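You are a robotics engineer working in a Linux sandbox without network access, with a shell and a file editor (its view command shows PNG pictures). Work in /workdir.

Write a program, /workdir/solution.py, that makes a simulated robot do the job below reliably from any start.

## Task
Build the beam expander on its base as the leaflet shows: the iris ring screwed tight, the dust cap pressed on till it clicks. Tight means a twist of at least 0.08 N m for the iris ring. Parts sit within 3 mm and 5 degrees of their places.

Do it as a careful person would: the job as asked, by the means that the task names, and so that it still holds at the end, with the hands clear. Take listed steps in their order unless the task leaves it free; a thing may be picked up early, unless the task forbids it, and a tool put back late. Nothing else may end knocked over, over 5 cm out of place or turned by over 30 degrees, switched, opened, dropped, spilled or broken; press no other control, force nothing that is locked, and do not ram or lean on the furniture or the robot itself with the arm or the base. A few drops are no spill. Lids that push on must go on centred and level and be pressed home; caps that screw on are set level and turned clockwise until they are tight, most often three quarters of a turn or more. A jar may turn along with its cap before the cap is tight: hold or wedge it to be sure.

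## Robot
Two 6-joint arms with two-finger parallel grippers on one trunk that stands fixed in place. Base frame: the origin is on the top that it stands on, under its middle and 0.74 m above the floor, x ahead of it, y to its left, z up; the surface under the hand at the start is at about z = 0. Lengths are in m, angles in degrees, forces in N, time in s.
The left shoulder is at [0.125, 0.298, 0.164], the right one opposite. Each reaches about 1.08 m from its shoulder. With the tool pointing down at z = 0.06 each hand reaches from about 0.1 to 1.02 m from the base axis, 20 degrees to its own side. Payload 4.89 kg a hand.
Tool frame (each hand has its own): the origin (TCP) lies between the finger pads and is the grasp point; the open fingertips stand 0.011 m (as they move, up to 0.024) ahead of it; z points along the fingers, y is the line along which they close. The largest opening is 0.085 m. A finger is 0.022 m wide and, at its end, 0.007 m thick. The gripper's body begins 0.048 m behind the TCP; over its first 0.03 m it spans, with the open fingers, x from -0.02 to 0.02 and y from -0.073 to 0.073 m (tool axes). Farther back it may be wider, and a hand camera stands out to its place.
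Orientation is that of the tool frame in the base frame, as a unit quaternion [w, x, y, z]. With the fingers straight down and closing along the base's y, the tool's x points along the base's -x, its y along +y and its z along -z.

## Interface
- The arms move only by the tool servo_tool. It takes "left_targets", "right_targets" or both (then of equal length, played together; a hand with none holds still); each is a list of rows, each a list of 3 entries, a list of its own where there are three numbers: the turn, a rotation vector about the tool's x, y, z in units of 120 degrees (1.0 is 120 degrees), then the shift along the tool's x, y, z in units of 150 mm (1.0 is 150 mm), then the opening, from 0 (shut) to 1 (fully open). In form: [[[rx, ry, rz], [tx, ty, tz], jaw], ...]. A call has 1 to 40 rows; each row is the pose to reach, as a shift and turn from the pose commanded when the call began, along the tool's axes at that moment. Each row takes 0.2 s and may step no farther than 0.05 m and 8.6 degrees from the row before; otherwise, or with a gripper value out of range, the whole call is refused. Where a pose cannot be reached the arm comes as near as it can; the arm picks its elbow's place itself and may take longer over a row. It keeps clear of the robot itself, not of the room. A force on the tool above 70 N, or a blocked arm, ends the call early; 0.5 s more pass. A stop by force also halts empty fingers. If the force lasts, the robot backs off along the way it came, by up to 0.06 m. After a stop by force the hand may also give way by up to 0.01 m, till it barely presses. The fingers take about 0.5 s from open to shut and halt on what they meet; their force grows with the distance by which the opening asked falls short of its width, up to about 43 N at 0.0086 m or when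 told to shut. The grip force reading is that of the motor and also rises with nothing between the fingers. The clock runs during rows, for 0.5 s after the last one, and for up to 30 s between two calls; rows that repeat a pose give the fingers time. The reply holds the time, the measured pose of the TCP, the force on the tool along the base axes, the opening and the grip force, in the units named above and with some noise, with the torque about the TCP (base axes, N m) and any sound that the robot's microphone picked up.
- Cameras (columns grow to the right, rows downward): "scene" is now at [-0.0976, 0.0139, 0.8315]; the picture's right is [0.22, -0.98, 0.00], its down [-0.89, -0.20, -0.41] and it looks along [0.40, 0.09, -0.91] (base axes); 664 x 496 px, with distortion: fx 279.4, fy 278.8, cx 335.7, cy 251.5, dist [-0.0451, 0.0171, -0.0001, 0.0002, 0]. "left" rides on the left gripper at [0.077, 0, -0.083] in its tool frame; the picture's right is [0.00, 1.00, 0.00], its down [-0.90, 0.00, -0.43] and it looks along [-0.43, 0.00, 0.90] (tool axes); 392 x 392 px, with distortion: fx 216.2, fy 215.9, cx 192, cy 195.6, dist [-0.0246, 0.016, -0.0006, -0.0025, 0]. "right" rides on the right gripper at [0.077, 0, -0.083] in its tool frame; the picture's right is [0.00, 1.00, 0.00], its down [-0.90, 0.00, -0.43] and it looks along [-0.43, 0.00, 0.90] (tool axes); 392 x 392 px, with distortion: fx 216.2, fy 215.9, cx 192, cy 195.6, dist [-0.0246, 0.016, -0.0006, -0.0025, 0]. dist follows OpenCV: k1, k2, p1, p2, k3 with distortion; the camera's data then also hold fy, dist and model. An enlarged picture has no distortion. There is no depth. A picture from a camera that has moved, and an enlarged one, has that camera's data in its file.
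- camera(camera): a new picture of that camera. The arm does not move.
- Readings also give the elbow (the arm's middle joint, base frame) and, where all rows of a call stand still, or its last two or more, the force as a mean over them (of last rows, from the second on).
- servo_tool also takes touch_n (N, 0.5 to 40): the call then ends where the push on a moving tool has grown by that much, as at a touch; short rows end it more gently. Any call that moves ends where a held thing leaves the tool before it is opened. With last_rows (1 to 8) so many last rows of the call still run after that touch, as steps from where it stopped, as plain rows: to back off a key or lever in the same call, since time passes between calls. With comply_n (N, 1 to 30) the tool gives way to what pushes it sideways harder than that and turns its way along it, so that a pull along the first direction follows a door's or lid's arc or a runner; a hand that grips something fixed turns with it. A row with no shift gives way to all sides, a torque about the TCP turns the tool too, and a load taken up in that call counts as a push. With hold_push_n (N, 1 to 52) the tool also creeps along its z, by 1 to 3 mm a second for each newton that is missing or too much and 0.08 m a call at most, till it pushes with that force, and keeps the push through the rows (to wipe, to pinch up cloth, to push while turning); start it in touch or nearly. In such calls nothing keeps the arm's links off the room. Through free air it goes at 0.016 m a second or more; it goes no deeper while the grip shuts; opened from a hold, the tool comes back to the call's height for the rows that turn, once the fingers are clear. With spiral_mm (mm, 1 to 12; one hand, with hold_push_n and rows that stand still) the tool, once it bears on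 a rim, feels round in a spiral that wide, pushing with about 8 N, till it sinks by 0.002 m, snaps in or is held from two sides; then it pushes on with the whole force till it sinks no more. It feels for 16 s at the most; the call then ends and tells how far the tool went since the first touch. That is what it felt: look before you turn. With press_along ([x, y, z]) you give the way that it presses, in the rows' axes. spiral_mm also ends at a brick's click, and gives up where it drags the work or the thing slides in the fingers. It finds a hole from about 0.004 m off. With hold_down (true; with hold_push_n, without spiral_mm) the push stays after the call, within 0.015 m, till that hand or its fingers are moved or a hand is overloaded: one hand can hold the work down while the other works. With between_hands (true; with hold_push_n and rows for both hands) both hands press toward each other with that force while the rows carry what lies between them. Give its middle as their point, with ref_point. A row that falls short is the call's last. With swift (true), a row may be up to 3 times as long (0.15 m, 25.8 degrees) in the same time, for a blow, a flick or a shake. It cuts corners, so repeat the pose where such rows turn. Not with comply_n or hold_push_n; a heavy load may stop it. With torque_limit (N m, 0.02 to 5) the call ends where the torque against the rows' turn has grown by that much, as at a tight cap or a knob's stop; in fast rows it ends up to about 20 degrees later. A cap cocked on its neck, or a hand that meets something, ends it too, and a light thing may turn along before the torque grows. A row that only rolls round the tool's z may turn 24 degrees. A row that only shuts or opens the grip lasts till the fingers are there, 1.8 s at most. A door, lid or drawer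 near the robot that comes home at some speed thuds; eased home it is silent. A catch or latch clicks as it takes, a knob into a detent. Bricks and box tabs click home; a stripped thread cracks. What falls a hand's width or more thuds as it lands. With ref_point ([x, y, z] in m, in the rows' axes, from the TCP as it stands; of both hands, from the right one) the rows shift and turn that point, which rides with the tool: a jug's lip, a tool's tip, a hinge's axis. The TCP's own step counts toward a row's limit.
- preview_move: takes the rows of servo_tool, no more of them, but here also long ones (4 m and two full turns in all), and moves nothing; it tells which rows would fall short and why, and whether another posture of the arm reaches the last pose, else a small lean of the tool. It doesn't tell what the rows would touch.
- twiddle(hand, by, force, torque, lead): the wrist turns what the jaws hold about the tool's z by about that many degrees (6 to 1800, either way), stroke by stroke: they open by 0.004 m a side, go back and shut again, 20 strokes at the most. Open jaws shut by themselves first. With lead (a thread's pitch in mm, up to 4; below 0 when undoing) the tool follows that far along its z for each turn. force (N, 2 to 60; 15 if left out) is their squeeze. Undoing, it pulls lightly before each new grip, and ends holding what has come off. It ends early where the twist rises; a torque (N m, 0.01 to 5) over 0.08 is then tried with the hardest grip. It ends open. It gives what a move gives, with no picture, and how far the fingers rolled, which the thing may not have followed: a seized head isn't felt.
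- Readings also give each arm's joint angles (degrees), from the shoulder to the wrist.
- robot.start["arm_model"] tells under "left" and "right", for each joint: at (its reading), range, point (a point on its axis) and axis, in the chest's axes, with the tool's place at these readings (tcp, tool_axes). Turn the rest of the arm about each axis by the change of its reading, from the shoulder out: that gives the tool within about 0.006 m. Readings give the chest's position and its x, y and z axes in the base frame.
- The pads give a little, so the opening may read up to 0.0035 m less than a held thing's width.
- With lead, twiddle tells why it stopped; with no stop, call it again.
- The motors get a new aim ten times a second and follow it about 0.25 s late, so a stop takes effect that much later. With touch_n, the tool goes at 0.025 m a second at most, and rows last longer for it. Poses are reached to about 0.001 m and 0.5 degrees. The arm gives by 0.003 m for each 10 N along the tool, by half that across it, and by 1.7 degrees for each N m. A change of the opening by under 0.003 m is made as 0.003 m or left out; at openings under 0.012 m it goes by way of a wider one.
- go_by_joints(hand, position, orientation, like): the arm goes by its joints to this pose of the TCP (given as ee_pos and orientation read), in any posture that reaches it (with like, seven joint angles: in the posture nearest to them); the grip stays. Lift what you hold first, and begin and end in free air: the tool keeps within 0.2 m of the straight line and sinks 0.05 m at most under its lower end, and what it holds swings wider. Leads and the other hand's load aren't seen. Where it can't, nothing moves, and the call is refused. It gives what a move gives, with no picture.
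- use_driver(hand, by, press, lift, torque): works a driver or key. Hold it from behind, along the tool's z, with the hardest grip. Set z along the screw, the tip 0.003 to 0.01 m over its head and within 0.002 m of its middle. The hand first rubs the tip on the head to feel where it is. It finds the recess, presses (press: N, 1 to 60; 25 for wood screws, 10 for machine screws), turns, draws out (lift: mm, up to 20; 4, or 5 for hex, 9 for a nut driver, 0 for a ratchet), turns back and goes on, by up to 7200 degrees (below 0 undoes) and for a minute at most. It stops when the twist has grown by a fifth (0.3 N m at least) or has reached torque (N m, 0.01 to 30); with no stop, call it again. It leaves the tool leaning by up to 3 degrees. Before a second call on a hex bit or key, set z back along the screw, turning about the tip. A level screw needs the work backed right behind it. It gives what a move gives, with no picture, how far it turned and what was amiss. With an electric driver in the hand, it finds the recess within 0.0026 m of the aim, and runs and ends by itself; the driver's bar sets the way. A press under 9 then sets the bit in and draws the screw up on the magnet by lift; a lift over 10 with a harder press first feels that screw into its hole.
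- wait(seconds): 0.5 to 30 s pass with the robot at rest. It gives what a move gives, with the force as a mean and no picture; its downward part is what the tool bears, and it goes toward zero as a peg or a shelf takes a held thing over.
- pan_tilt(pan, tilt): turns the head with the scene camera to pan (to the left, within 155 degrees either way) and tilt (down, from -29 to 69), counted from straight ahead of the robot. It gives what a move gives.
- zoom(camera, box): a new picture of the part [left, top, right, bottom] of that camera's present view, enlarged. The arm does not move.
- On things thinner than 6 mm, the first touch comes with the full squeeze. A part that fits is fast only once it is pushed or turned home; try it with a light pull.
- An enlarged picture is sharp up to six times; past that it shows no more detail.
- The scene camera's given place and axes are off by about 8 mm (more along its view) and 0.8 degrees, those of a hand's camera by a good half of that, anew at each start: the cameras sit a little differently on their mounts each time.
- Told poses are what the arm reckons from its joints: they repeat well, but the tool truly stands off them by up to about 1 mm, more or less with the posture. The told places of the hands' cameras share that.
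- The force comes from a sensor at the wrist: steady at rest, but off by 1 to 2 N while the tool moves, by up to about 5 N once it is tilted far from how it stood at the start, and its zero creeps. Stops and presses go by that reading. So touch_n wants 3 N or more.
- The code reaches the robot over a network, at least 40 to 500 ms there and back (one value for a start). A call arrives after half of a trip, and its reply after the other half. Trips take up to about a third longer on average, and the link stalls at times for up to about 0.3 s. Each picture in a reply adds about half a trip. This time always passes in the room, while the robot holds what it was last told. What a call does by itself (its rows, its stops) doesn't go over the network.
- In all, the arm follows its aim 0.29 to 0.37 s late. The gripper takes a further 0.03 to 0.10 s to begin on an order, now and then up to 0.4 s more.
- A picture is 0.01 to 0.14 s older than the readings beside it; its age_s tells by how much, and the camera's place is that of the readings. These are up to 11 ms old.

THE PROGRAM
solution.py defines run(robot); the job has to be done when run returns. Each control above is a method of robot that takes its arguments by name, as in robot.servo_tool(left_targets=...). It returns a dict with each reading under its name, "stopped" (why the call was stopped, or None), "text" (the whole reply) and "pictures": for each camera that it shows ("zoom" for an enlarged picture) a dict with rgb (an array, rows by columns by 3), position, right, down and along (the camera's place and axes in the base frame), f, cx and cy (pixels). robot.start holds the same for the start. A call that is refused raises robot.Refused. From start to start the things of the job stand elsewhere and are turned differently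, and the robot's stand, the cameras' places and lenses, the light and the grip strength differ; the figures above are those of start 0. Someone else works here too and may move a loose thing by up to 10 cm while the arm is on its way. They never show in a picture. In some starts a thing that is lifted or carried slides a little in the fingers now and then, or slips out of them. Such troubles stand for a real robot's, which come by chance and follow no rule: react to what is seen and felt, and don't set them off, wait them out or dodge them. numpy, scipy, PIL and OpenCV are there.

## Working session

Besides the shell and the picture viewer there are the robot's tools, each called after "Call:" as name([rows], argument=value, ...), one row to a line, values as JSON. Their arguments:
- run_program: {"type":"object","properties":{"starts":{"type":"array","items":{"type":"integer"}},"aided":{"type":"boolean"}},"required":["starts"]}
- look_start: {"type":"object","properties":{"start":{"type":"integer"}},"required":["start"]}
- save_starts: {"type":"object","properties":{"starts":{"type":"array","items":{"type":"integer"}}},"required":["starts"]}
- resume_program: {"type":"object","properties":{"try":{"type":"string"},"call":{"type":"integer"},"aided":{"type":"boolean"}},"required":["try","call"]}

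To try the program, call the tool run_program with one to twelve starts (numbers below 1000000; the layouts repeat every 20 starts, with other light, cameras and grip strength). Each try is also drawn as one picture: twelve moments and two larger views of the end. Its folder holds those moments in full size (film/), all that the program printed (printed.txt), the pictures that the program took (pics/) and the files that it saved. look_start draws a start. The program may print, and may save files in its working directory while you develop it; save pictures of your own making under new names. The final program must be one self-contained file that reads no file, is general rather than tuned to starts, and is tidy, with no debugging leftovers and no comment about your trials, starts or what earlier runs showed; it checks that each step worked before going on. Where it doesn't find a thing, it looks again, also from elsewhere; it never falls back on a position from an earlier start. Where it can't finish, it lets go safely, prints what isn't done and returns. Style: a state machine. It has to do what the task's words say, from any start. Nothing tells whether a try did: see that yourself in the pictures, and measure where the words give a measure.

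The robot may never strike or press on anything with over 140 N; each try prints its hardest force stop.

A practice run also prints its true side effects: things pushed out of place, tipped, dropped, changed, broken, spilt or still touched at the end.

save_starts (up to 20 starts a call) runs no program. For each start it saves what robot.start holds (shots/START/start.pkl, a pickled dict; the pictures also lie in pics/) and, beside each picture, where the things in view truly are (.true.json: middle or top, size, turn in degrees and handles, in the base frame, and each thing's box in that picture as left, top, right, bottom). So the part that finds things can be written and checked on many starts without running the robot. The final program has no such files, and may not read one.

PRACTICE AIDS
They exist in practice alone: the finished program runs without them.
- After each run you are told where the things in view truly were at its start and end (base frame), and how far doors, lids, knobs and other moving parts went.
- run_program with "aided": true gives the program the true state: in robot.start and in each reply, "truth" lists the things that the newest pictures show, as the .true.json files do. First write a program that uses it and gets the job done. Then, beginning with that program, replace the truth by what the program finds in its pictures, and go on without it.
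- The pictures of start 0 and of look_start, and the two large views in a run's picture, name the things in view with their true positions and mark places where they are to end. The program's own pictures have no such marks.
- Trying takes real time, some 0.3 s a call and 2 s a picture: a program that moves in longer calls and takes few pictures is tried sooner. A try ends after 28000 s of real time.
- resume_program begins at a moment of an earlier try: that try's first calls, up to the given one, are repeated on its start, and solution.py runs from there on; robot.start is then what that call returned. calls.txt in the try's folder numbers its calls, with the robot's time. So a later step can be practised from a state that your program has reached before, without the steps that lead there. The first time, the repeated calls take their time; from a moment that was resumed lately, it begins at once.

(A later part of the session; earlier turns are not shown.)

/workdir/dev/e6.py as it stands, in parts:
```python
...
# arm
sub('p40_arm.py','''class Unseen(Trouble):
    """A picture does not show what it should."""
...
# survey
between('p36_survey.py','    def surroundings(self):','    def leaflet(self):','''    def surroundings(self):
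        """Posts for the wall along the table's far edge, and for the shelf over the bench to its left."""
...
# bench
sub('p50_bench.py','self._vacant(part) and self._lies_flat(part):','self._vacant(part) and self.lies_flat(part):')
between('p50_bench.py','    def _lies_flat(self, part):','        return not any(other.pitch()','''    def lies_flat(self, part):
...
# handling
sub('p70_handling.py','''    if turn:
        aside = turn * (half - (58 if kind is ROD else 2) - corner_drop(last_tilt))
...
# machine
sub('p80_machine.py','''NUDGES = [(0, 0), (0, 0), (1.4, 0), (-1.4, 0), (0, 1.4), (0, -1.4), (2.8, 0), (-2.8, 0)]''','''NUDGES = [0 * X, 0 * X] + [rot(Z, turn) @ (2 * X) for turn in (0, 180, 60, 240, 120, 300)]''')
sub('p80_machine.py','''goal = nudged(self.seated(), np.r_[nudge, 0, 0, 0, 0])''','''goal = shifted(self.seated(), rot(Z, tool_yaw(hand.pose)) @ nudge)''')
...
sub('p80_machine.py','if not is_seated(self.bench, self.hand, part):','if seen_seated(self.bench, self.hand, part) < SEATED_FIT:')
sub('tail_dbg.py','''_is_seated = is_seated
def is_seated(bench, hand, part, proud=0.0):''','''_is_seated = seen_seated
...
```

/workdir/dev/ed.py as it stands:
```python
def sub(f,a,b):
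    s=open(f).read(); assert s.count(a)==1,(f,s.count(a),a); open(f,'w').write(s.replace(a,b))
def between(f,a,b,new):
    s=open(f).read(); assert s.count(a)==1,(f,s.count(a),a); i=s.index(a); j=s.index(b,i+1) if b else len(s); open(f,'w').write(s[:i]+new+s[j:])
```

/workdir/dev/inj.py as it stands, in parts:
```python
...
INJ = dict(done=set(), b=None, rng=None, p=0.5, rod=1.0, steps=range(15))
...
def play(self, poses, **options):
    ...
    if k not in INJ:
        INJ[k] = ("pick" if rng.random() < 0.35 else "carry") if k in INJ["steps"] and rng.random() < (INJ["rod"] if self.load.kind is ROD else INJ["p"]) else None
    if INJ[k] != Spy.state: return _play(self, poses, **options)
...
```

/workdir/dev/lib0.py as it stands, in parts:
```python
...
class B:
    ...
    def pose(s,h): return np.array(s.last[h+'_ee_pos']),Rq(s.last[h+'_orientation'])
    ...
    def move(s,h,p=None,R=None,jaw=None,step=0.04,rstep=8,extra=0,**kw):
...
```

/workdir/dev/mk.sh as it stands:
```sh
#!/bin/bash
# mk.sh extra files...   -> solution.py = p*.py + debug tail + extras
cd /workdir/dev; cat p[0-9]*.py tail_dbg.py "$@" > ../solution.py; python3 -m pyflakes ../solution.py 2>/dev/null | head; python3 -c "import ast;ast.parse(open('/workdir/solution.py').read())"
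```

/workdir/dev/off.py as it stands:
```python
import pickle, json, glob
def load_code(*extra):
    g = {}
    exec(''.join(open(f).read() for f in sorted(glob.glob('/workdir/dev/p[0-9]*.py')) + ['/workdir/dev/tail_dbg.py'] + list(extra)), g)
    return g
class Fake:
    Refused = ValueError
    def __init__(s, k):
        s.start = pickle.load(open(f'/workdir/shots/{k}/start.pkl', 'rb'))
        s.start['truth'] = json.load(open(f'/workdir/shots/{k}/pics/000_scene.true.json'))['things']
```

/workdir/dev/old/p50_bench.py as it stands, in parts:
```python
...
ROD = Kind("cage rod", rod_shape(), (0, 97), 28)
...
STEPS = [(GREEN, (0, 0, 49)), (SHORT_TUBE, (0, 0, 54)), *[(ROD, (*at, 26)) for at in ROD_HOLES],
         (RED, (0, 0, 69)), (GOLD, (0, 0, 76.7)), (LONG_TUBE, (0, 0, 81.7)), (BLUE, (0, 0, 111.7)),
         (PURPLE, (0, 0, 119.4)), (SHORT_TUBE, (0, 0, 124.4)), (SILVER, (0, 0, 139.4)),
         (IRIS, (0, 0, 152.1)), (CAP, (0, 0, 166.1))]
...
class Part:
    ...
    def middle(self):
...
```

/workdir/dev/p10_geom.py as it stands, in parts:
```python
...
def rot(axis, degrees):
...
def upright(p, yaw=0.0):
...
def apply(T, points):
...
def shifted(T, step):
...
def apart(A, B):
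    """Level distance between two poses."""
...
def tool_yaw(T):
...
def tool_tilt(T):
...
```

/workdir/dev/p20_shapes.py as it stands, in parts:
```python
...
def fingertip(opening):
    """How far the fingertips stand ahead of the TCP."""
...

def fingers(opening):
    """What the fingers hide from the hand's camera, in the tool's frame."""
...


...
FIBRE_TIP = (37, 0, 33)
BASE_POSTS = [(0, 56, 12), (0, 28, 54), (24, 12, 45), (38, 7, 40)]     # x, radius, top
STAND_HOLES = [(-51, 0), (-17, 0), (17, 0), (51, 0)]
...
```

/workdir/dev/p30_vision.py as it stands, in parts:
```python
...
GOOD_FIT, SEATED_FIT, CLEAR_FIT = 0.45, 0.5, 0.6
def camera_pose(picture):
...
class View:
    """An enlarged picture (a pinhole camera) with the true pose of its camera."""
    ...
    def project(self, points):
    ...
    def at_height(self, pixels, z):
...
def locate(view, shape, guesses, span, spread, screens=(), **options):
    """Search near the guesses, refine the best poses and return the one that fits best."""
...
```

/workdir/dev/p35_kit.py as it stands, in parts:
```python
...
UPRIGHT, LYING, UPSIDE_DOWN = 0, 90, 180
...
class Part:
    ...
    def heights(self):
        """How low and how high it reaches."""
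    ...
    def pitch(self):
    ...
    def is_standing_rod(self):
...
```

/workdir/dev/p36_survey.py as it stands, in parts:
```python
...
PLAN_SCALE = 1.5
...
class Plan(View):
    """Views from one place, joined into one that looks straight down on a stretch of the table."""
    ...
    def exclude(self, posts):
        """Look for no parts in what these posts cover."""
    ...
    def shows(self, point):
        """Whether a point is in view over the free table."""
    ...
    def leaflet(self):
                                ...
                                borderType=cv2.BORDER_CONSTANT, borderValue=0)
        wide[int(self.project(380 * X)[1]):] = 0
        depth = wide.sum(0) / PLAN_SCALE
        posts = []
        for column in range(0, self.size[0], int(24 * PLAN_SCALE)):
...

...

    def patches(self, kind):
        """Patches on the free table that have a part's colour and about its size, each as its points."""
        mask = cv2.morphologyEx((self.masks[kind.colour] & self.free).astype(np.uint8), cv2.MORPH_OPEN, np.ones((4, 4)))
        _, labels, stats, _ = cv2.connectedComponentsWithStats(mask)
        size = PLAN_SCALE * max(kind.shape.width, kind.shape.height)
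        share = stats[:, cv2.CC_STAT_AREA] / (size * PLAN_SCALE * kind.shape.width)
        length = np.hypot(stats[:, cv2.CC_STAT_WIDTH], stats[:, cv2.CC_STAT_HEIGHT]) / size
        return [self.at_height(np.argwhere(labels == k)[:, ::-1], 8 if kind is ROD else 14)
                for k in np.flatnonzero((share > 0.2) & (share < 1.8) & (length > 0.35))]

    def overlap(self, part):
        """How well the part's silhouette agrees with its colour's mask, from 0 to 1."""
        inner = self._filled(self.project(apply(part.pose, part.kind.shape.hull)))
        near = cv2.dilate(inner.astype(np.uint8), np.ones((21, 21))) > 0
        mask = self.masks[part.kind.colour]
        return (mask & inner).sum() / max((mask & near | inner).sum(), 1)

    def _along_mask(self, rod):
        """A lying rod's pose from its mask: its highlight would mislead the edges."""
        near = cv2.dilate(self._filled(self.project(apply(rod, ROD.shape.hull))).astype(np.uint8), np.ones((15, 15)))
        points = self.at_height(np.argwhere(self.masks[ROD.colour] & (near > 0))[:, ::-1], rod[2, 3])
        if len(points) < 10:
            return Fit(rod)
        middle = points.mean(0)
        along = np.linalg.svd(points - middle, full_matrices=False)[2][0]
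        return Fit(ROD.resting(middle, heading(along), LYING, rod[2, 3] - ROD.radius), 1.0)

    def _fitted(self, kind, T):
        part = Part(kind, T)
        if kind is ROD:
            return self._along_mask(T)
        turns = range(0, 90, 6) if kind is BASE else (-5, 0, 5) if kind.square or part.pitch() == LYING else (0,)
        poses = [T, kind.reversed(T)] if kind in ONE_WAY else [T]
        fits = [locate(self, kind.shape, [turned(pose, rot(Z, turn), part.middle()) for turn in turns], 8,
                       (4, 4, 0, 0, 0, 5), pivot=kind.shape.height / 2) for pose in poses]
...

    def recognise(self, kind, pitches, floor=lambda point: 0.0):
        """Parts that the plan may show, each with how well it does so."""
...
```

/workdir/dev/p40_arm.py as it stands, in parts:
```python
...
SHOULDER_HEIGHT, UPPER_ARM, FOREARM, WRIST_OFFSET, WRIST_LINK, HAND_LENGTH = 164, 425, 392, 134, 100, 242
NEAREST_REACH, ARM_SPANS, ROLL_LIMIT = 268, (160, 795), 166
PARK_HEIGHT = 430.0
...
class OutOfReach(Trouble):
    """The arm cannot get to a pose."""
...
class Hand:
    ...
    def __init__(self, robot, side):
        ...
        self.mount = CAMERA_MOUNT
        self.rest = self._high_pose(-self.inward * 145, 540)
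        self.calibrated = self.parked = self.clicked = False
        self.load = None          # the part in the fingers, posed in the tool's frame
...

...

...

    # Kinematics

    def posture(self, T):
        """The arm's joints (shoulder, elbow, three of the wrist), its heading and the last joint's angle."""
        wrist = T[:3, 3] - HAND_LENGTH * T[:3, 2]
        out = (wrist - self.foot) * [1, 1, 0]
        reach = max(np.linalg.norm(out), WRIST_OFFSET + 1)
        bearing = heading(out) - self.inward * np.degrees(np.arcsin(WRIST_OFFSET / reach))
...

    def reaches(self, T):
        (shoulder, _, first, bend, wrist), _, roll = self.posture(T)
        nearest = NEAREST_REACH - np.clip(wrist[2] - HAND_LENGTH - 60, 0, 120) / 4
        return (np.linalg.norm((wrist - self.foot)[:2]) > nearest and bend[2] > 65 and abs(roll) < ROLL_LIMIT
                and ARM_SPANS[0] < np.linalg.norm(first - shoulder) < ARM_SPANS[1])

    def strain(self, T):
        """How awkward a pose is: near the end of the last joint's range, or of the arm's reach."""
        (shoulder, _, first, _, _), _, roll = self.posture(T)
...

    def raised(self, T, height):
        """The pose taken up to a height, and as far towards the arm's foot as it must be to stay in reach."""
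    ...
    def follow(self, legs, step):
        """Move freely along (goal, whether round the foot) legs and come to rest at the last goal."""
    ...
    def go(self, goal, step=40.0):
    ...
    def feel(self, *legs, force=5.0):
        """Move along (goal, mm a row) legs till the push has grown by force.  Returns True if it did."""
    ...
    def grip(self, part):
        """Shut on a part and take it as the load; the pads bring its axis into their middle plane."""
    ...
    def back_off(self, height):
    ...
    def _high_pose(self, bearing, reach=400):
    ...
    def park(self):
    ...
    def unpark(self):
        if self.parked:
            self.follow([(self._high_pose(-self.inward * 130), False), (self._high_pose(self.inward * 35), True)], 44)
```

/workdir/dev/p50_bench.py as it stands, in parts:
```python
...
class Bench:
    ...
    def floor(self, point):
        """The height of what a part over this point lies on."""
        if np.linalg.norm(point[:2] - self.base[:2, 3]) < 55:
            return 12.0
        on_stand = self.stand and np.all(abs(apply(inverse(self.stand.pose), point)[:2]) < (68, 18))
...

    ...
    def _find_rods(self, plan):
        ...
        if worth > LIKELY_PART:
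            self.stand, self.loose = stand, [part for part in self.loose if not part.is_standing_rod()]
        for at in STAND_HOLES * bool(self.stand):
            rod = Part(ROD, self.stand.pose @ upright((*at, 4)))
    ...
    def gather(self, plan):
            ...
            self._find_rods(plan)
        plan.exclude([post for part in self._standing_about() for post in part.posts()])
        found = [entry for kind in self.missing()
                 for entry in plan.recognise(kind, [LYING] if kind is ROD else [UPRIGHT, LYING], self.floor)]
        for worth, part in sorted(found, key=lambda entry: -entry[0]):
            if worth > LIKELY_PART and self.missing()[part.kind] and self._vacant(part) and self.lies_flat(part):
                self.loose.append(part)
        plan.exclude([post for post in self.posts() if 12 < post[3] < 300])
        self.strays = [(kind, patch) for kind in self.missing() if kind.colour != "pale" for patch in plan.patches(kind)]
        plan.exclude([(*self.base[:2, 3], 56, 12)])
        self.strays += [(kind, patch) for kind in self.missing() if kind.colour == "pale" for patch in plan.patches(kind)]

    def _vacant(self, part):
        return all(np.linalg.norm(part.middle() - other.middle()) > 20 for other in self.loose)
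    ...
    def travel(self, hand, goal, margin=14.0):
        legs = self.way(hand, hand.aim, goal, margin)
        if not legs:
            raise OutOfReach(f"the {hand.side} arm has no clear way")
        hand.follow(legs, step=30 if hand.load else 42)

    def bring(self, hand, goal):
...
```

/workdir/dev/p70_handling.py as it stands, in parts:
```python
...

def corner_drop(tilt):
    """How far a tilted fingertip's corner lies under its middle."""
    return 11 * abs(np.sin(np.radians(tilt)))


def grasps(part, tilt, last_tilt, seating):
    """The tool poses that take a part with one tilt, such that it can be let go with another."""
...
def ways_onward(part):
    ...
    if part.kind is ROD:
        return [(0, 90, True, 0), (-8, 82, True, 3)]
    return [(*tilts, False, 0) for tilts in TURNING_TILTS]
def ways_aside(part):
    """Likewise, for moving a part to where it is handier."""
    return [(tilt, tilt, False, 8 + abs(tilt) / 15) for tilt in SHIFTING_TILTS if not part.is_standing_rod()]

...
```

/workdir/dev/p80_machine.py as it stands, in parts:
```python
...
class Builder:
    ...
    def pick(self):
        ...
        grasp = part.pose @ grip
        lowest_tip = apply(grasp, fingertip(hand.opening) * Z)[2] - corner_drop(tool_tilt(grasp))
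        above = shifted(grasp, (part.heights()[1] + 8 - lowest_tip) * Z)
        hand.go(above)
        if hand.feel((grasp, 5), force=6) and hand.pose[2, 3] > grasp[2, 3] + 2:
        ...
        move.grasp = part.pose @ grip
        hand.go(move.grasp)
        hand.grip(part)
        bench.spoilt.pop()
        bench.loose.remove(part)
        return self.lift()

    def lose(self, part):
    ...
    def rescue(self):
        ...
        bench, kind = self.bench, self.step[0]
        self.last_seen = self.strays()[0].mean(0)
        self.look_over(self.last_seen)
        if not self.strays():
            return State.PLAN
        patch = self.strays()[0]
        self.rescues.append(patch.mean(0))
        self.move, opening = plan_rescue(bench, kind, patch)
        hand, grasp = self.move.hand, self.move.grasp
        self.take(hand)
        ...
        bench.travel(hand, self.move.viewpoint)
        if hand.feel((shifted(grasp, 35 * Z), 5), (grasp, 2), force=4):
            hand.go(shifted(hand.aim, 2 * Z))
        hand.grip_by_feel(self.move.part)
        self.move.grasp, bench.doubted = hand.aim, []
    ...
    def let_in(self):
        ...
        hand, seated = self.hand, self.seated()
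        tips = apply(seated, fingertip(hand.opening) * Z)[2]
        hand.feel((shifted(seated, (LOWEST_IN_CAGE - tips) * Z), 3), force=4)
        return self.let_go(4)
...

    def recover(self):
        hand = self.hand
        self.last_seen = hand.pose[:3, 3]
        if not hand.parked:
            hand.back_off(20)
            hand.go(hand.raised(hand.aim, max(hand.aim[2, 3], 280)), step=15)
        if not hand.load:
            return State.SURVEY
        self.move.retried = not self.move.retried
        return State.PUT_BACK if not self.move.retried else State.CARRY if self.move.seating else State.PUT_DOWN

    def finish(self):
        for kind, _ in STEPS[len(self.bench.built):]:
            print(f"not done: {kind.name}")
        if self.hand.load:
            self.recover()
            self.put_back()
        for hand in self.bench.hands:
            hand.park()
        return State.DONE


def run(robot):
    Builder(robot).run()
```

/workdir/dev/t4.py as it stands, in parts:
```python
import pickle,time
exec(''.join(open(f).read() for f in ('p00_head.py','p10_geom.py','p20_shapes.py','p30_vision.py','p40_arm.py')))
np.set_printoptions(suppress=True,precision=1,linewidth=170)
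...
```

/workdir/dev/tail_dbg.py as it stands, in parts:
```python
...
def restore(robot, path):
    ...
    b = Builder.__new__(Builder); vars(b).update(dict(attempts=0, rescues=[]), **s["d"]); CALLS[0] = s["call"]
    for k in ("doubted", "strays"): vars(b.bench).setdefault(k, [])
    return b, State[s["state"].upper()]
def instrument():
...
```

```bash
cd /workdir/dev; cat > q4.py <<'EOF'
from q1 import *
F=Fake(10); m=F.start['arm_model']['right']
for k in m: print(k, np.round(m[k],3).tolist())
b=st('039_start50',267); h=b.hand
print(h.text)
print(h.pose[:3,3],tool_yaw(h.pose),tool_tilt(h.pose),[p.round() for p in h.posture(h.pose)[0]],h.posture(h.pose)[1:])
EOF
python3 q4.py
```

```text
at [-5.39, 10.67, 0.0, 87.04, 97.73, 89.99, -5.41]
range [[-170.0, 170.0], [-95.0, 112.0], [0.0, 0.0], [2.0, 164.0], [-66.0, 273.0], [-170.0, 170.0], [-175.0, 175.0]]
point [[0.06, -0.42, 0.0], [0.073, -0.283, 0.0], [0.073, -0.283, 0.0], [0.139, -0.42, 0.418], [0.526, -0.457, 0.365], [0.538, -0.33, 0.365], [0.637, -0.34, 0.265]]
axis [[0.0, 0.0, 1.0], [0.094, 0.996, 0.0], [0.0, 0.0, 0.0], [0.094, 0.996, 0.0], [-0.094, -0.996, 0.0], [-0.996, 0.094, -0.0], [0.0, 0.0, -1.0]]Traceback (most recent call last):
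  File "/workdir/dev/q4.py", line 3, in <module>
    for k in m: print(k, np.round(m[k],3).tolist())
                         ~~~~~~~~^^^^^^^^
    return _wrapfunc(a, 'round', decimals=decimals, out=out)
    return _wrapit(obj, method, *args, **kwds)
    result = getattr(arr, method)(*args, **kwds)
numpy._core._exceptions._UFuncOutputCastingError: Cannot cast ufunc 'multiply' output from dtype('float64') to dtype('bool') with casting rule 'same_kind'
```

```bash
cd /workdir/dev; sed -i 's/^for k in m: .*/print(Fake(10).start["arm_model"]["left"]["range"])/' q4.py; python3 q4.py
```

```text
[[-170.0, 170.0], [-95.0, 112.0], [0.0, 0.0], [2.0, 164.0], [-66.0, 273.0], [-170.0, 170.0], [-175.0, 175.0]]
t: 510.5
left_ee_pos: [-0.3824, 0.7301, 0.4295]
left_orientation: [0.0, 0.953, -0.301, 0.002]
left_wrist_force: [0.5, 0.0, -0.1]
left_moment: [0.0, 0.11, 0.04]
left_width: 0.0852
left_gripper_force: 0.0
left_joint angles: [-159.3, 5.6, 0.0, 71.9, 77.3, 90.0, -14.5]
left_elbow: [0.0239, 0.441, 0.587]
right_ee_pos: [0.24, 0.0942, 0.2352]
right_orientation: [0.102, 0.729, -0.112, 0.668]
right_wrist_force: [0.1, -2.2, -2.9]
right_moment: [-0.01, -0.27, 0.35]
right_width: 0.0055
right_gripper_force: 23.3
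right_joint angles: [81.7, 26.3, 0.0, 94.6, 59.9, 169.6, -28.6]
right_elbow: [0.0799, -0.2329, 0.545]
right hand out of reach, approached as far as the arm can: row 28 (row 28: joint 5 at its end (1 is at the shoulder); short by 0.002 m and 3.0 degrees)
right joints allow a turn about the tool's z of: [70.0, -50.0]
chest position: [0.0001, -0.0001, 0.164]
chest axes: [[1.0, 0.0, 0.0], [0.0, 1.0, 0.0], [0.0, 0.0, 1.0]]
head pan, tilt: [0.1, 62.0]
[240.   94.2 235.2] -197.4206446981945 84.99150061542538 [array([ -73., -401.,  164.]), array([  87., -234.,  545.]), array([136.,  99., 344.]), array([  3., 119., 344.]), array([ 10., 166., 256.])] (np.float64(81.71443720383004), np.float64(-28.458289756272226))
```

```bash
cd /workdir/dev; python3 v.py 039_start48 a 196 198 200 221 269 544 552 558
```

```text
(no output)
```

View /workdir/pics/a.jpg

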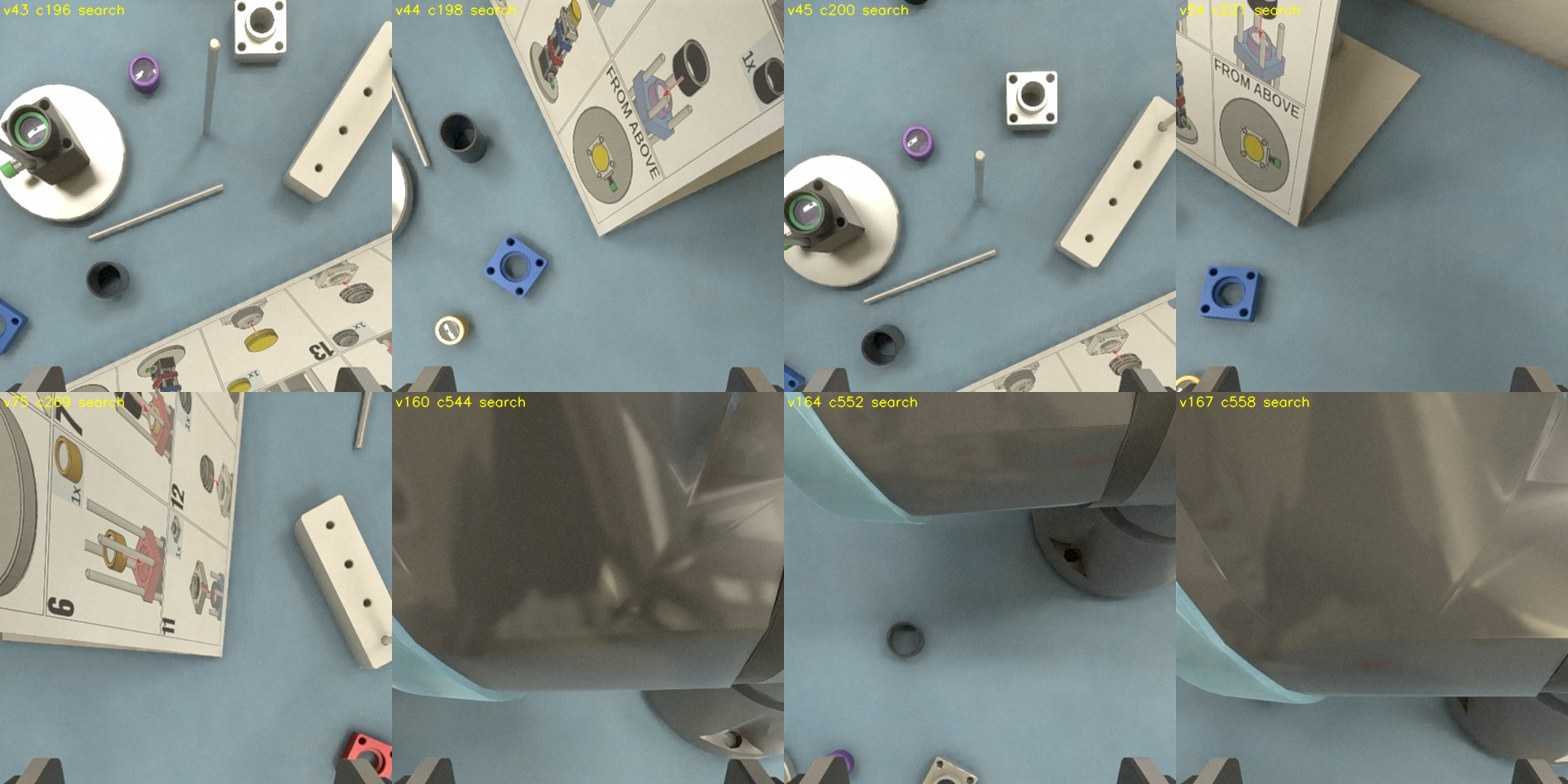

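```bash
cd /workdir/dev; cat > e7.py <<'EOF'
from ed import *
# wrist limit
between('p40_arm.py','    def reaches(self, T):','    def strain(','''    def reaches(self, T):
        (shoulder, _, first, bend, wrist), bearing, roll = self.posture(T)
        nearest = NEAREST_REACH - np.clip(wrist[2] - HAND_LENGTH - 60, 0, 120) / 4
        return (np.linalg.norm((wrist - self.foot)[:2]) > nearest and bend[2] > 65 and abs(roll) < ROLL_LIMIT
                and abs(T[:3, 2] @ rot(Z, bearing) @ Y) < np.sin(np.radians(SIDEWAYS_LIMIT))
                and ARM_SPANS[0] < np.linalg.norm(first - shoulder) < ARM_SPANS[1])

''')
sub('p40_arm.py','NEAREST_REACH, ARM_SPANS, ROLL_LIMIT = 268, (160, 795), 166','NEAREST_REACH, ARM_SPANS, ROLL_LIMIT, SIDEWAYS_LIMIT = 268, (160, 795), 166, 62')
sub('p40_arm.py','''        self.rest = self._high_pose(-self.inward * 145, 540)
''','''        self.rest, self.ready = self._high_pose(-self.inward * 145, 540), self._high_pose(self.inward * 35)
''')
sub('p40_arm.py','(self._high_pose(self.inward * 35), True)], 44)','(self.ready, True)], 44)')
sub('p50_bench.py','''        legs = self.way(hand, hand.aim, goal, margin)
        if not legs:
            raise OutOfReach(f"the {hand.side} arm has no clear way")
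        hand.follow(legs, step=30 if hand.load else 42)
''','''        for stops in ([hand.aim, goal], [hand.aim, hand.ready, goal]):
            ways = [self.way(hand, *ends, margin) for ends in zip(stops, stops[1:])]
            if all(ways):
                return hand.follow(sum(ways, []), step=30 if hand.load else 42)
        raise OutOfReach(f"the {hand.side} arm has no clear way")
''')
# survey
sub('p36_survey.py','''        wide[int(self.project(380 * X)[1]):] = 0
''','''        wide[int(self.project(380 * X)[1]):] = 0
        wide = cv2.dilate(wide, np.ones((1, int(40 * PLAN_SCALE))))
''')
between('p36_survey.py','    def patches(self, kind):','    def overlap(','''    def patches(self, kind):
        """Patches with a part's colour and about its size, mostly with bare table round them, each as its points."""
        mask = cv2.morphologyEx((self.masks[kind.colour] & self.free).astype(np.uint8), cv2.MORPH_OPEN, np.ones((4, 4)))
        _, labels, stats, _ = cv2.connectedComponentsWithStats(mask)
        size, found = PLAN_SCALE * max(kind.shape.width, kind.shape.height), []
        share = stats[:, cv2.CC_STAT_AREA] / (size * PLAN_SCALE * kind.shape.width)
        length = np.hypot(stats[:, cv2.CC_STAT_WIDTH], stats[:, cv2.CC_STAT_HEIGHT]) / size
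        for label in np.flatnonzero((share > 0.2) & (share < 1.8) & (length > 0.35)):
            away = cv2.distanceTransform((labels != label).astype(np.uint8), cv2.DIST_L2, 3)
            if self.masks["any"][(away > 4) & (away < 8)].mean() < (0.3 if kind is ROD else 0.5):
                found.append(self.at_height(np.argwhere(labels == label)[:, ::-1], 8 if kind is ROD else 14))
        return found

    def rods_on_end(self):
        """Rods that stand on the table, the clearest first.  Their shafts mirror it, but their heads are pale."""
        _, labels, stats, _ = cv2.connectedComponentsWithStats(self.masks[ROD.colour].astype(np.uint8))
        fits, area = [], stats[:, cv2.CC_STAT_AREA] / PLAN_SCALE ** 2
        for label in np.flatnonzero((area > 12) & (area < 1200)):
            points = self.at_height(np.argwhere(labels == label)[:, ::-1], ROD.shape.height)
            away = np.linalg.norm((points - self.camera[:3, 3])[:, :2], axis=1)
            foot = points[away > away.max() - ROD.shape.width].mean(0) * [1, 1, 0]
            if self.shows(foot):
                fits.append(locate(self, ROD.shape, [upright(foot)], 3, (2, 2, 0, 0, 0, 0)))
        return [Part(ROD, fit.pose) for fit in sorted(fits, key=lambda fit: -fit.score) if fit.score > CLEAR_FIT]

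''')
# bench
sub('p50_bench.py','''            self.stand, self.loose = stand, [part for part in self.loose if not part.is_standing_rod()]
''','''            self.stand = stand
            self.loose = [part for part in self.loose if not (part.is_standing_rod() and part.heights()[0] > 2)]
''')
between('p50_bench.py','''        plan.exclude([post for part in self._standing_about() for post in part.posts()])''','''        self.strays = [(kind, patch) for kind in self.missing() if kind.colour != "pale"''','''        plan.exclude([post for part in self._standing_about() for post in part.posts()])
        found = [entry for kind in self.missing()
                 for entry in plan.recognise(kind, [LYING] if kind is ROD else [UPRIGHT, LYING], self.floor)]
        self._accept(part for worth, part in sorted(found, key=lambda entry: -entry[0]) if worth > LIKELY_PART)
        if self.missing()[ROD]:
            self._accept(plan.rods_on_end())
        plan.exclude([post for post in self.posts() if post[3] < 300 and post[3] != DISC_HEIGHT])
''')
sub('p50_bench.py','''    def _vacant(self, part):''','''    def _accept(self, parts):
        for part in parts:
            if self.missing()[part.kind] and self._vacant(part) and self.lies_flat(part):
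                self.loose.append(part)

    def _vacant(self, part):''')
sub('p50_bench.py','plan.exclude([(*self.base[:2, 3], 56, 12)])','plan.exclude([(*self.base[:2, 3], DISC_RADIUS, DISC_HEIGHT)])')
sub('p50_bench.py','''self.base[:2, 3]) < 55:
            return 12.0''','''self.base[:2, 3]) < DISC_RADIUS:
            return DISC_HEIGHT''')
sub('p20_shapes.py','BASE_POSTS = [(0, 56, 12), (0, 28, 54)','DISC_RADIUS, DISC_HEIGHT = 55.5, 12.0\nBASE_POSTS = [(0, DISC_RADIUS, DISC_HEIGHT), (0, 28, 54)')
# handling
sub('p70_handling.py','return [(0, 90, True, 0), (-8, 82, True, 3)]','return [(0, 90, True, 0)]')
sub('p70_handling.py','''    return [(tilt, tilt, False, 8 + abs(tilt) / 15) for tilt in SHIFTING_TILTS if not part.is_standing_rod()]''',
'''    per_degree = 0.2 if part.kind is ROD else 0.07
    return [(tilt, tilt, False, 8 + abs(tilt) * per_degree) for tilt in SHIFTING_TILTS if not part.is_standing_rod()]''')
sub('p80_machine.py','''        hand.go(move.grasp)
        hand.grip(part)
''','''        hand.go(move.grasp)
        if kind is ROD and part.pitch() == LYING:
            hand.feel((shifted(move.grasp, -4 * Z), 1), force=4)
            part.pose = shifted(part.pose, (hand.lowest_tip(hand.pose) - part.heights()[0]) * Z)
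        hand.grip(part)
''')
sub('p80_machine.py','''        lowest_tip = apply(grasp, fingertip(hand.opening) * Z)[2] - corner_drop(tool_tilt(grasp))
        above = shifted(grasp, (part.heights()[1] + 8 - lowest_tip) * Z)
''','''        above = shifted(grasp, (part.heights()[1] + 8 - hand.lowest_tip(grasp)) * Z)
''')
sub('p80_machine.py','''        tips = apply(seated, fingertip(hand.opening) * Z)[2]
        hand.feel((shifted(seated, (LOWEST_IN_CAGE - tips) * Z), 3), force=4)''','''        hand.feel((shifted(seated, (LOWEST_IN_CAGE - hand.lowest_tip(seated)) * Z), 3), force=4)''')
between('p70_handling.py','def corner_drop(tilt):','def grasps(','')
sub('p20_shapes.py','''def fingers(opening):''','''def corner_drop(tilt):
    """How far a tilted fingertip's corner lies under its middle."""
    return 11 * abs(np.sin(np.radians(tilt)))


def fingers(opening):''')
sub('p40_arm.py','''    # Kinematics

''','''    # Kinematics

    def lowest_tip(self, T):
        """How low the fingertips reach at a pose."""
        return apply(T, fingertip(self.opening) * Z)[2] - corner_drop(tool_tilt(T))

''')
sub('p80_machine.py','''        if hand.feel((shifted(grasp, 35 * Z), 5), (grasp, 2), force=4):
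            hand.go(shifted(hand.aim, 2 * Z))
''','''        if kind is ROD:
            hand.feel((shifted(grasp, 35 * Z), 5), (shifted(grasp, 3 * Z), 2), (shifted(grasp, -4 * Z), 1), force=4)
        elif hand.feel((shifted(grasp, 35 * Z), 5), (grasp, 2), force=4):
            hand.go(shifted(hand.aim, 2 * Z))
''')
sub('p80_machine.py','''        self.last_seen = self.strays()[0].mean(0)
        self.look_over(self.last_seen)
        if not self.strays():
            return State.PLAN
        patch = self.strays()[0]
        self.rescues.append(patch.mean(0))
        self.move, opening = plan_rescue(bench, kind, patch)
''','''        self.last_seen = self.strays()[0].mean(0)
        self.look_over(self.last_seen)
        patches = self.strays()
        self.rescues.append(self.last_seen)
        if not patches:
            return State.PLAN
        self.move, opening = plan_rescue(bench, kind, patches[0])
''')
sub('tail_dbg.py','''    for k in ("doubted", "strays"): vars(b.bench).setdefault(k, [])''','''    for k in ("doubted", "strays"): vars(b.bench).setdefault(k, [])
    for h in b.bench.hands: h.ready = h._high_pose(h.inward * 35)''')
EOF
python3 e7.py; cat > q5.py <<'EOF'
"""q5.py RUN STATECALL calls... : redo gather on logged hand views / head tiles"""
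from q1 import *
import pickle,json,glob,copy,time
run=sys.argv[1]; L=pickle.load(open(f'/workdir/runs/{run}/log.pkl','rb'))
def show(b,tag): print(tag,'rods',[(*p.middle().round().astype(int).tolist(),p.pitch()) for p in b.loose if p.kind is ROD],'missing',dict((k.name,n) for k,n in b.missing().items()),'strays',[(k.name[:4],*p.mean(0)[:2].round().astype(int).tolist(),len(p)) for k,p in b.strays])
def head(run,n):
    fs=sorted(glob.glob(f'/workdir/runs/{run}/pics/*_*.json'),key=lambda f:int(f.split('/')[-1].split('_')[0]))
    idx=[i for i,f in enumerate(fs) if f.endswith('_scene.json')]; groups=[]
    for i in idx:
        t=[]
        for f in fs[i+1:]:
            j=json.load(open(f))
            if not f.endswith('zoom.json') or j['position'][2]<0.7: break
            j['rgb']=cv2.imread(f[:-4]+'png')[...,::-1].copy(); t.append(j)
        if len(t)>8: groups.append(t)
    return groups[n]
if __name__=='__main__':
  B=st(run,int(sys.argv[2])).bench
  tiles=head(run,int(sys.argv[3])); B.head_plan=lambda: Plan([View(t,shifted(camera_pose(t),B.head_error)) for t in tiles],*HEAD_AREA)
  for h in B.hands: h.parked=True
  t0=time.time(); B.survey(); show(B,f'head {time.time()-t0:.1f}s'); keep=[p for p in B.loose if not(p.is_standing_rod() and p.heights()[0]<2)]
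  for l in L:
    if l['state'] in('search','rescue') and (len(sys.argv)<5 or str(l['call']) in sys.argv[4:]):
        v=View(dict(rgb=l['rgb'],f=l['f'],cx=l['centre'][0],cy=l['centre'][1]),l['camera']); B.loose=list(keep)
        class H: look=staticmethod(lambda *a:v)
        pt=apply(l['camera'],(0,-90,320)); B.gather(B.hand_plan(H,pt*[1,1,0])); show(B,f"c{l['call']} {pt[:2].round()}")
EOF
python3 q5.py 039_start48 190 2 2>&1 | cut -c1-250 | head -70
```

```text
head 16.5s rods [(382, 350, 66, 0), (389, 127, 3, 90)] missing {'cage rod': 1} strays []
c196 [392. 157.] rods [(382, 350, 66, 0), (389, 127, 3, 90), (348, 196, 62, 0)] missing {} strays []
c198 [476. -26.] rods [(382, 350, 66, 0), (389, 127, 3, 90)] missing {'cage rod': 1} strays []
c200 [350. 192.] rods [(389, 127, 3, 90), (349, 196, 62, 0)] missing {'cage rod': 1} strays []
c202 [331.  94.] rods [(382, 350, 66, 0), (389, 127, 3, 90)] missing {'cage rod': 1} strays []
c204 [333. 297.] rods [(389, 127, 3, 90), (377, 345, 66, 0)] missing {'cage rod': 1} strays []
c206 [526. 101.] rods [(382, 350, 66, 0), (389, 127, 3, 90)] missing {'cage rod': 1} strays []
c209 [533. 304.] rods [(389, 127, 3, 90)] missing {'cage rod': 2} strays []
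c212 [128.  96.] rods [(382, 350, 66, 0), (389, 127, 3, 90)] missing {'cage rod': 1} strays []
c214 [134. 297.] rods [(382, 350, 66, 0), (389, 127, 3, 90)] missing {'cage rod': 1} strays []
c216 [ 332. -105.] rods [(382, 350, 66, 0), (389, 127, 3, 90)] missing {'cage rod': 1} strays []
c218 [336. 502.] rods [(382, 350, 66, 0), (389, 127, 3, 90)] missing {'cage rod': 1} strays []
c221 [527. -97.] rods [(382, 350, 66, 0), (389, 127, 3, 90)] missing {'cage rod': 1} strays []
c223 [477. -22.] rods [(382, 350, 66, 0), (389, 127, 3, 90)] missing {'cage rod': 1} strays []
c227 [476. -23.] rods [(382, 350, 66, 0), (389, 127, 3, 90)] missing {'cage rod': 1} strays []
c229 [525. -98.] rods [(382, 350, 66, 0), (389, 127, 3, 90)] missing {'cage rod': 1} strays []
c232 [486. -23.] rods [(382, 350, 66, 0), (389, 127, 3, 90)] missing {'cage rod': 1} strays []
c236 [477. -25.] rods [(382, 350, 66, 0), (389, 127, 3, 90)] missing {'cage rod': 1} strays []
c238 [528. -96.] rods [(382, 350, 66, 0), (389, 127, 3, 90)] missing {'cage rod': 1} strays []
c240 [478. -22.] rods [(382, 350, 66, 0), (389, 127, 3, 90)] missing {'cage rod': 1} strays []
c245 [484. -22.] rods [(382, 350, 66, 0), (389, 127, 3, 90)] missing {'cage rod': 1} strays []
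c248 [527. -95.] rods [(382, 350, 66, 0), (389, 127, 3, 90)] missing {'cage rod': 1} strays []
c250 [479. -20.] rods [(382, 350, 66, 0), (389, 127, 3, 90)] missing {'cage rod': 1} strays []
c255 [485. -20.] rods [(382, 350, 66, 0), (389, 127, 3, 90)] missing {'cage rod': 1} strays []
c257 [532. -96.] rods [(382, 350, 66, 0), (389, 127, 3, 90)] missing {'cage rod': 1} strays []
c260 [525. 100.] rods [(382, 350, 66, 0), (389, 127, 3, 90)] missing {'cage rod': 1} strays []
c262 [ 325. -100.] rods [(382, 350, 66, 0), (389, 127, 3, 90)] missing {'cage rod': 1} strays []
c264 [328.  95.] rods [(382, 350, 66, 0), (389, 127, 3, 90)] missing {'cage rod': 1} strays []
c266 [ 528. -295.] rods [(382, 350, 66, 0), (389, 127, 3, 90)] missing {'cage rod': 1} strays []
c269 [534. 303.] rods [(382, 350, 66, 0), (389, 127, 3, 90)] missing {'cage rod': 1} strays []
c271 [505. 283.] rods [(389, 127, 3, 90)] missing {'cage rod': 2} strays []
c275 [507. 282.] rods [(389, 127, 3, 90)] missing {'cage rod': 2} strays []
c278 [524. 301.] rods [(389, 127, 3, 90)] missing {'cage rod': 2} strays []
c280 [334. 297.] rods [(389, 127, 3, 90), (377, 345, 66, 0)] missing {'cage rod': 1} strays []
c283 [527. 104.] rods [(382, 350, 66, 0), (389, 127, 3, 90)] missing {'cage rod': 1} strays []
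c286 [533. 503.] rods [(382, 350, 66, 0), (389, 127, 3, 90)] missing {'cage rod': 1} strays []
c288 [333.  96.] rods [(382, 350, 66, 0), (389, 127, 3, 90)] missing {'cage rod': 1} strays []
c290 [334. 498.] rods [(382, 350, 66, 0), (389, 127, 3, 90)] missing {'cage rod': 1} strays []
c292 [132. 296.] rods [(382, 350, 66, 0), (389, 127, 3, 90)] missing {'cage rod': 1} strays []
c294 [533. -96.] rods [(382, 350, 66, 0), (389, 127, 3, 90)] missing {'cage rod': 1} strays []
c297 [478. -29.] rods [(382, 350, 66, 0), (389, 127, 3, 90)] missing {'cage rod': 1} strays []
c305 [476. -27.] rods [(382, 350, 66, 0), (389, 127, 3, 90)] missing {'cage rod': 1} strays []
c307 [523. -98.] rods [(382, 350, 66, 0), (389, 127, 3, 90)] missing {'cage rod': 1} strays []
c310 [532. 104.] rods [(382, 350, 66, 0), (389, 127, 3, 90)] missing {'cage rod': 1} strays []
c312 [ 329. -104.] rods [(382, 350, 66, 0), (389, 127, 3, 90)] missing {'cage rod': 1} strays []
c314 [335. 100.] rods [(382, 350, 66, 0), (389, 127, 3, 90), (349, 196, 62, 0)] missing {} strays []
c317 [ 526. -300.] rods [(382, 350, 66, 0), (389, 127, 3, 90)] missing {'cage rod': 1} strays []
c319 [ 330. -304.] rods [(382, 350, 66, 0), (389, 127, 3, 90)] missing {'cage rod': 1} strays []
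c322 [530. 305.] rods [(389, 127, 3, 90)] missing {'cage rod': 2} strays []
c324 [502. 282.] rods [(389, 127, 3, 90), (377, 346, 66, 0)] missing {'cage rod': 1} strays []
c352 [394. 165.] rods [(382, 350, 66, 0), (389, 127, 3, 90)] missing {'cage rod': 1} strays []
c355 [477. -26.] rods [(382, 350, 66, 0), (389, 127, 3, 90)] missing {'cage rod': 1} strays []
c357 [325. 275.] rods [(389, 127, 3, 90), (376, 346, 66, 0)] missing {'cage rod': 1} strays []
c359 [325. 300.] rods [(389, 127, 3, 90), (376, 346, 66, 0)] missing {'cage rod': 1} strays []
c362 [332. 103.] rods [(382, 350, 66, 0), (389, 127, 3, 90), (431, 202, 3, 90)] missing {} strays []
c390 [395. 162.] rods [(382, 350, 66, 0), (389, 127, 3, 90)] missing {'cage rod': 1} strays []
c392 [483. -24.] rods [(382, 350, 66, 0), (389, 127, 3, 90)] missing {'cage rod': 1} strays []
c394 [177. 182.] rods [(382, 350, 66, 0), (389, 127, 3, 90)] missing {'cage rod': 1} strays []
c396 [131.  96.] rods [(382, 350, 66, 0), (389, 127, 3, 90)] missing {'cage rod': 1} strays []
c398 [127. 296.] rods [(382, 350, 66, 0), (389, 127, 3, 90)] missing {'cage rod': 1} strays []
c400 [325.  97.] rods [(382, 350, 66, 0), (389, 127, 3, 90)] missing {'cage rod': 1} strays []
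c403 [332. 304.] rods [(389, 127, 3, 90), (377, 346, 66, 0)] missing {'cage rod': 1} strays []
c405 [ 134. -103.] rods [(382, 350, 66, 0), (389, 127, 3, 90)] missing {'cage rod': 1} strays []
c407 [127. 498.] rods [(382, 350, 66, 0), (389, 127, 3, 90)] missing {'cage rod': 1} strays []
c409 [ 332. -104.] rods [(382, 350, 66, 0), (389, 127, 3, 90)] missing {'cage rod': 1} strays []
c411 [326. 499.] rods [(382, 350, 66, 0), (389, 127, 3, 90)] missing {'cage rod': 1} strays []
c413 [526. -99.] rods [(382, 350, 66, 0), (389, 127, 3, 90)] missing {'cage rod': 1} strays []
c415 [474. -29.] rods [(382, 350, 66, 0), (389, 127, 3, 90)] missing {'cage rod': 1} strays []
c420 [484. -26.] rods [(382, 350, 66, 0), (389, 127, 3, 90)] missing {'cage rod': 1} strays []
c423 [525. -97.] rods [(382, 350, 66, 0), (389, 127, 3, 90)] missing {'cage rod': 1} strays []
```

```bash
cd /workdir/dev; cat > e8.py <<'EOF'
from ed import *
sub('p50_bench.py','''            self.stand = stand
            self.loose = [part for part in self.loose if not (part.is_standing_rod() and part.heights()[0] > 2)]
''','''            if self.stand and apart(stand.pose, self.stand.pose) > 12:
                self.loose = [part for part in self.loose if not (part.is_standing_rod() and part.heights()[0] > 2)]
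            self.stand = stand
''')
between('p80_machine.py','    def recover(self):','def run(robot):','''    def recover(self):
        self.last_seen = self.hand.pose[:3, 3]
        self.get_clear()
        if not self.hand.load:
            return State.SURVEY
        self.move.retried = not self.move.retried
        return State.PUT_BACK if not self.move.retried else State.CARRY if self.move.seating else State.PUT_DOWN

    def get_clear(self):
        hand = self.hand
        if not hand.parked:
            hand.back_off(20)
            with suppress(OutOfReach):
                hand.go(hand.raised(hand.aim, max(hand.aim[2, 3], 280)), step=15)

    def finish(self):
        for kind, _ in STEPS[len(self.bench.built):]:
            print(f"not done: {kind.name}")
        for let_go_safely in (self.put_back, self.put_down):
            if self.hand.load:
                with suppress(Trouble):
                    self.get_clear()
                    let_go_safely()
        for hand in self.bench.hands:
            hand.park()
        return State.DONE


''')
sub('inj.py','"pick" if rng.random() < 0.35 else','"pick" if rng.random() < (0.1 if self.load.kind is ROD else 0.35) else')
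EOF
python3 e8.py; cat > r.py <<'EOF'
INJ.update(steps=range(2, 6), rod=0.65)
STOP_AT[0] = 6
EOF
./mk.sh inj.py r.py; python3 plan_test.py 4 7 | cut -c1-300
```

```text
4 gree:r35/24 RELAY[ 459. -300.] gree:r0/82/16 shor:r0/56/16 cage:r0/18L/16 cage:r0/18L/15 cage:r0/18L/15 cage:r0/74L/8 red :r43/23/16 gold:l0/31L/15 long:l0/17L/15 blue:l0/28L/15 purp:l0/31/15 shor:l0/7L/15 silv:l0/21L/15 iris:l0/15L/16 dust:l0/18L/16 19s
7 gree:r0/35/16 shor:r0/47/16 cage:r0/17L/16 cage:r0/18L/16 cage:r0/18L/15 cage:r0/74L/7 red :r43/43L/16 - long:r0/33L/16 blue:r20/19 RELAY[203.  93.] blue:r0/35/16 purp:r0/43/16 shor:r0/15L/16 silv:r0/55L/16 iris:l0/38L/16 dust:l0/18L/16 23s
```

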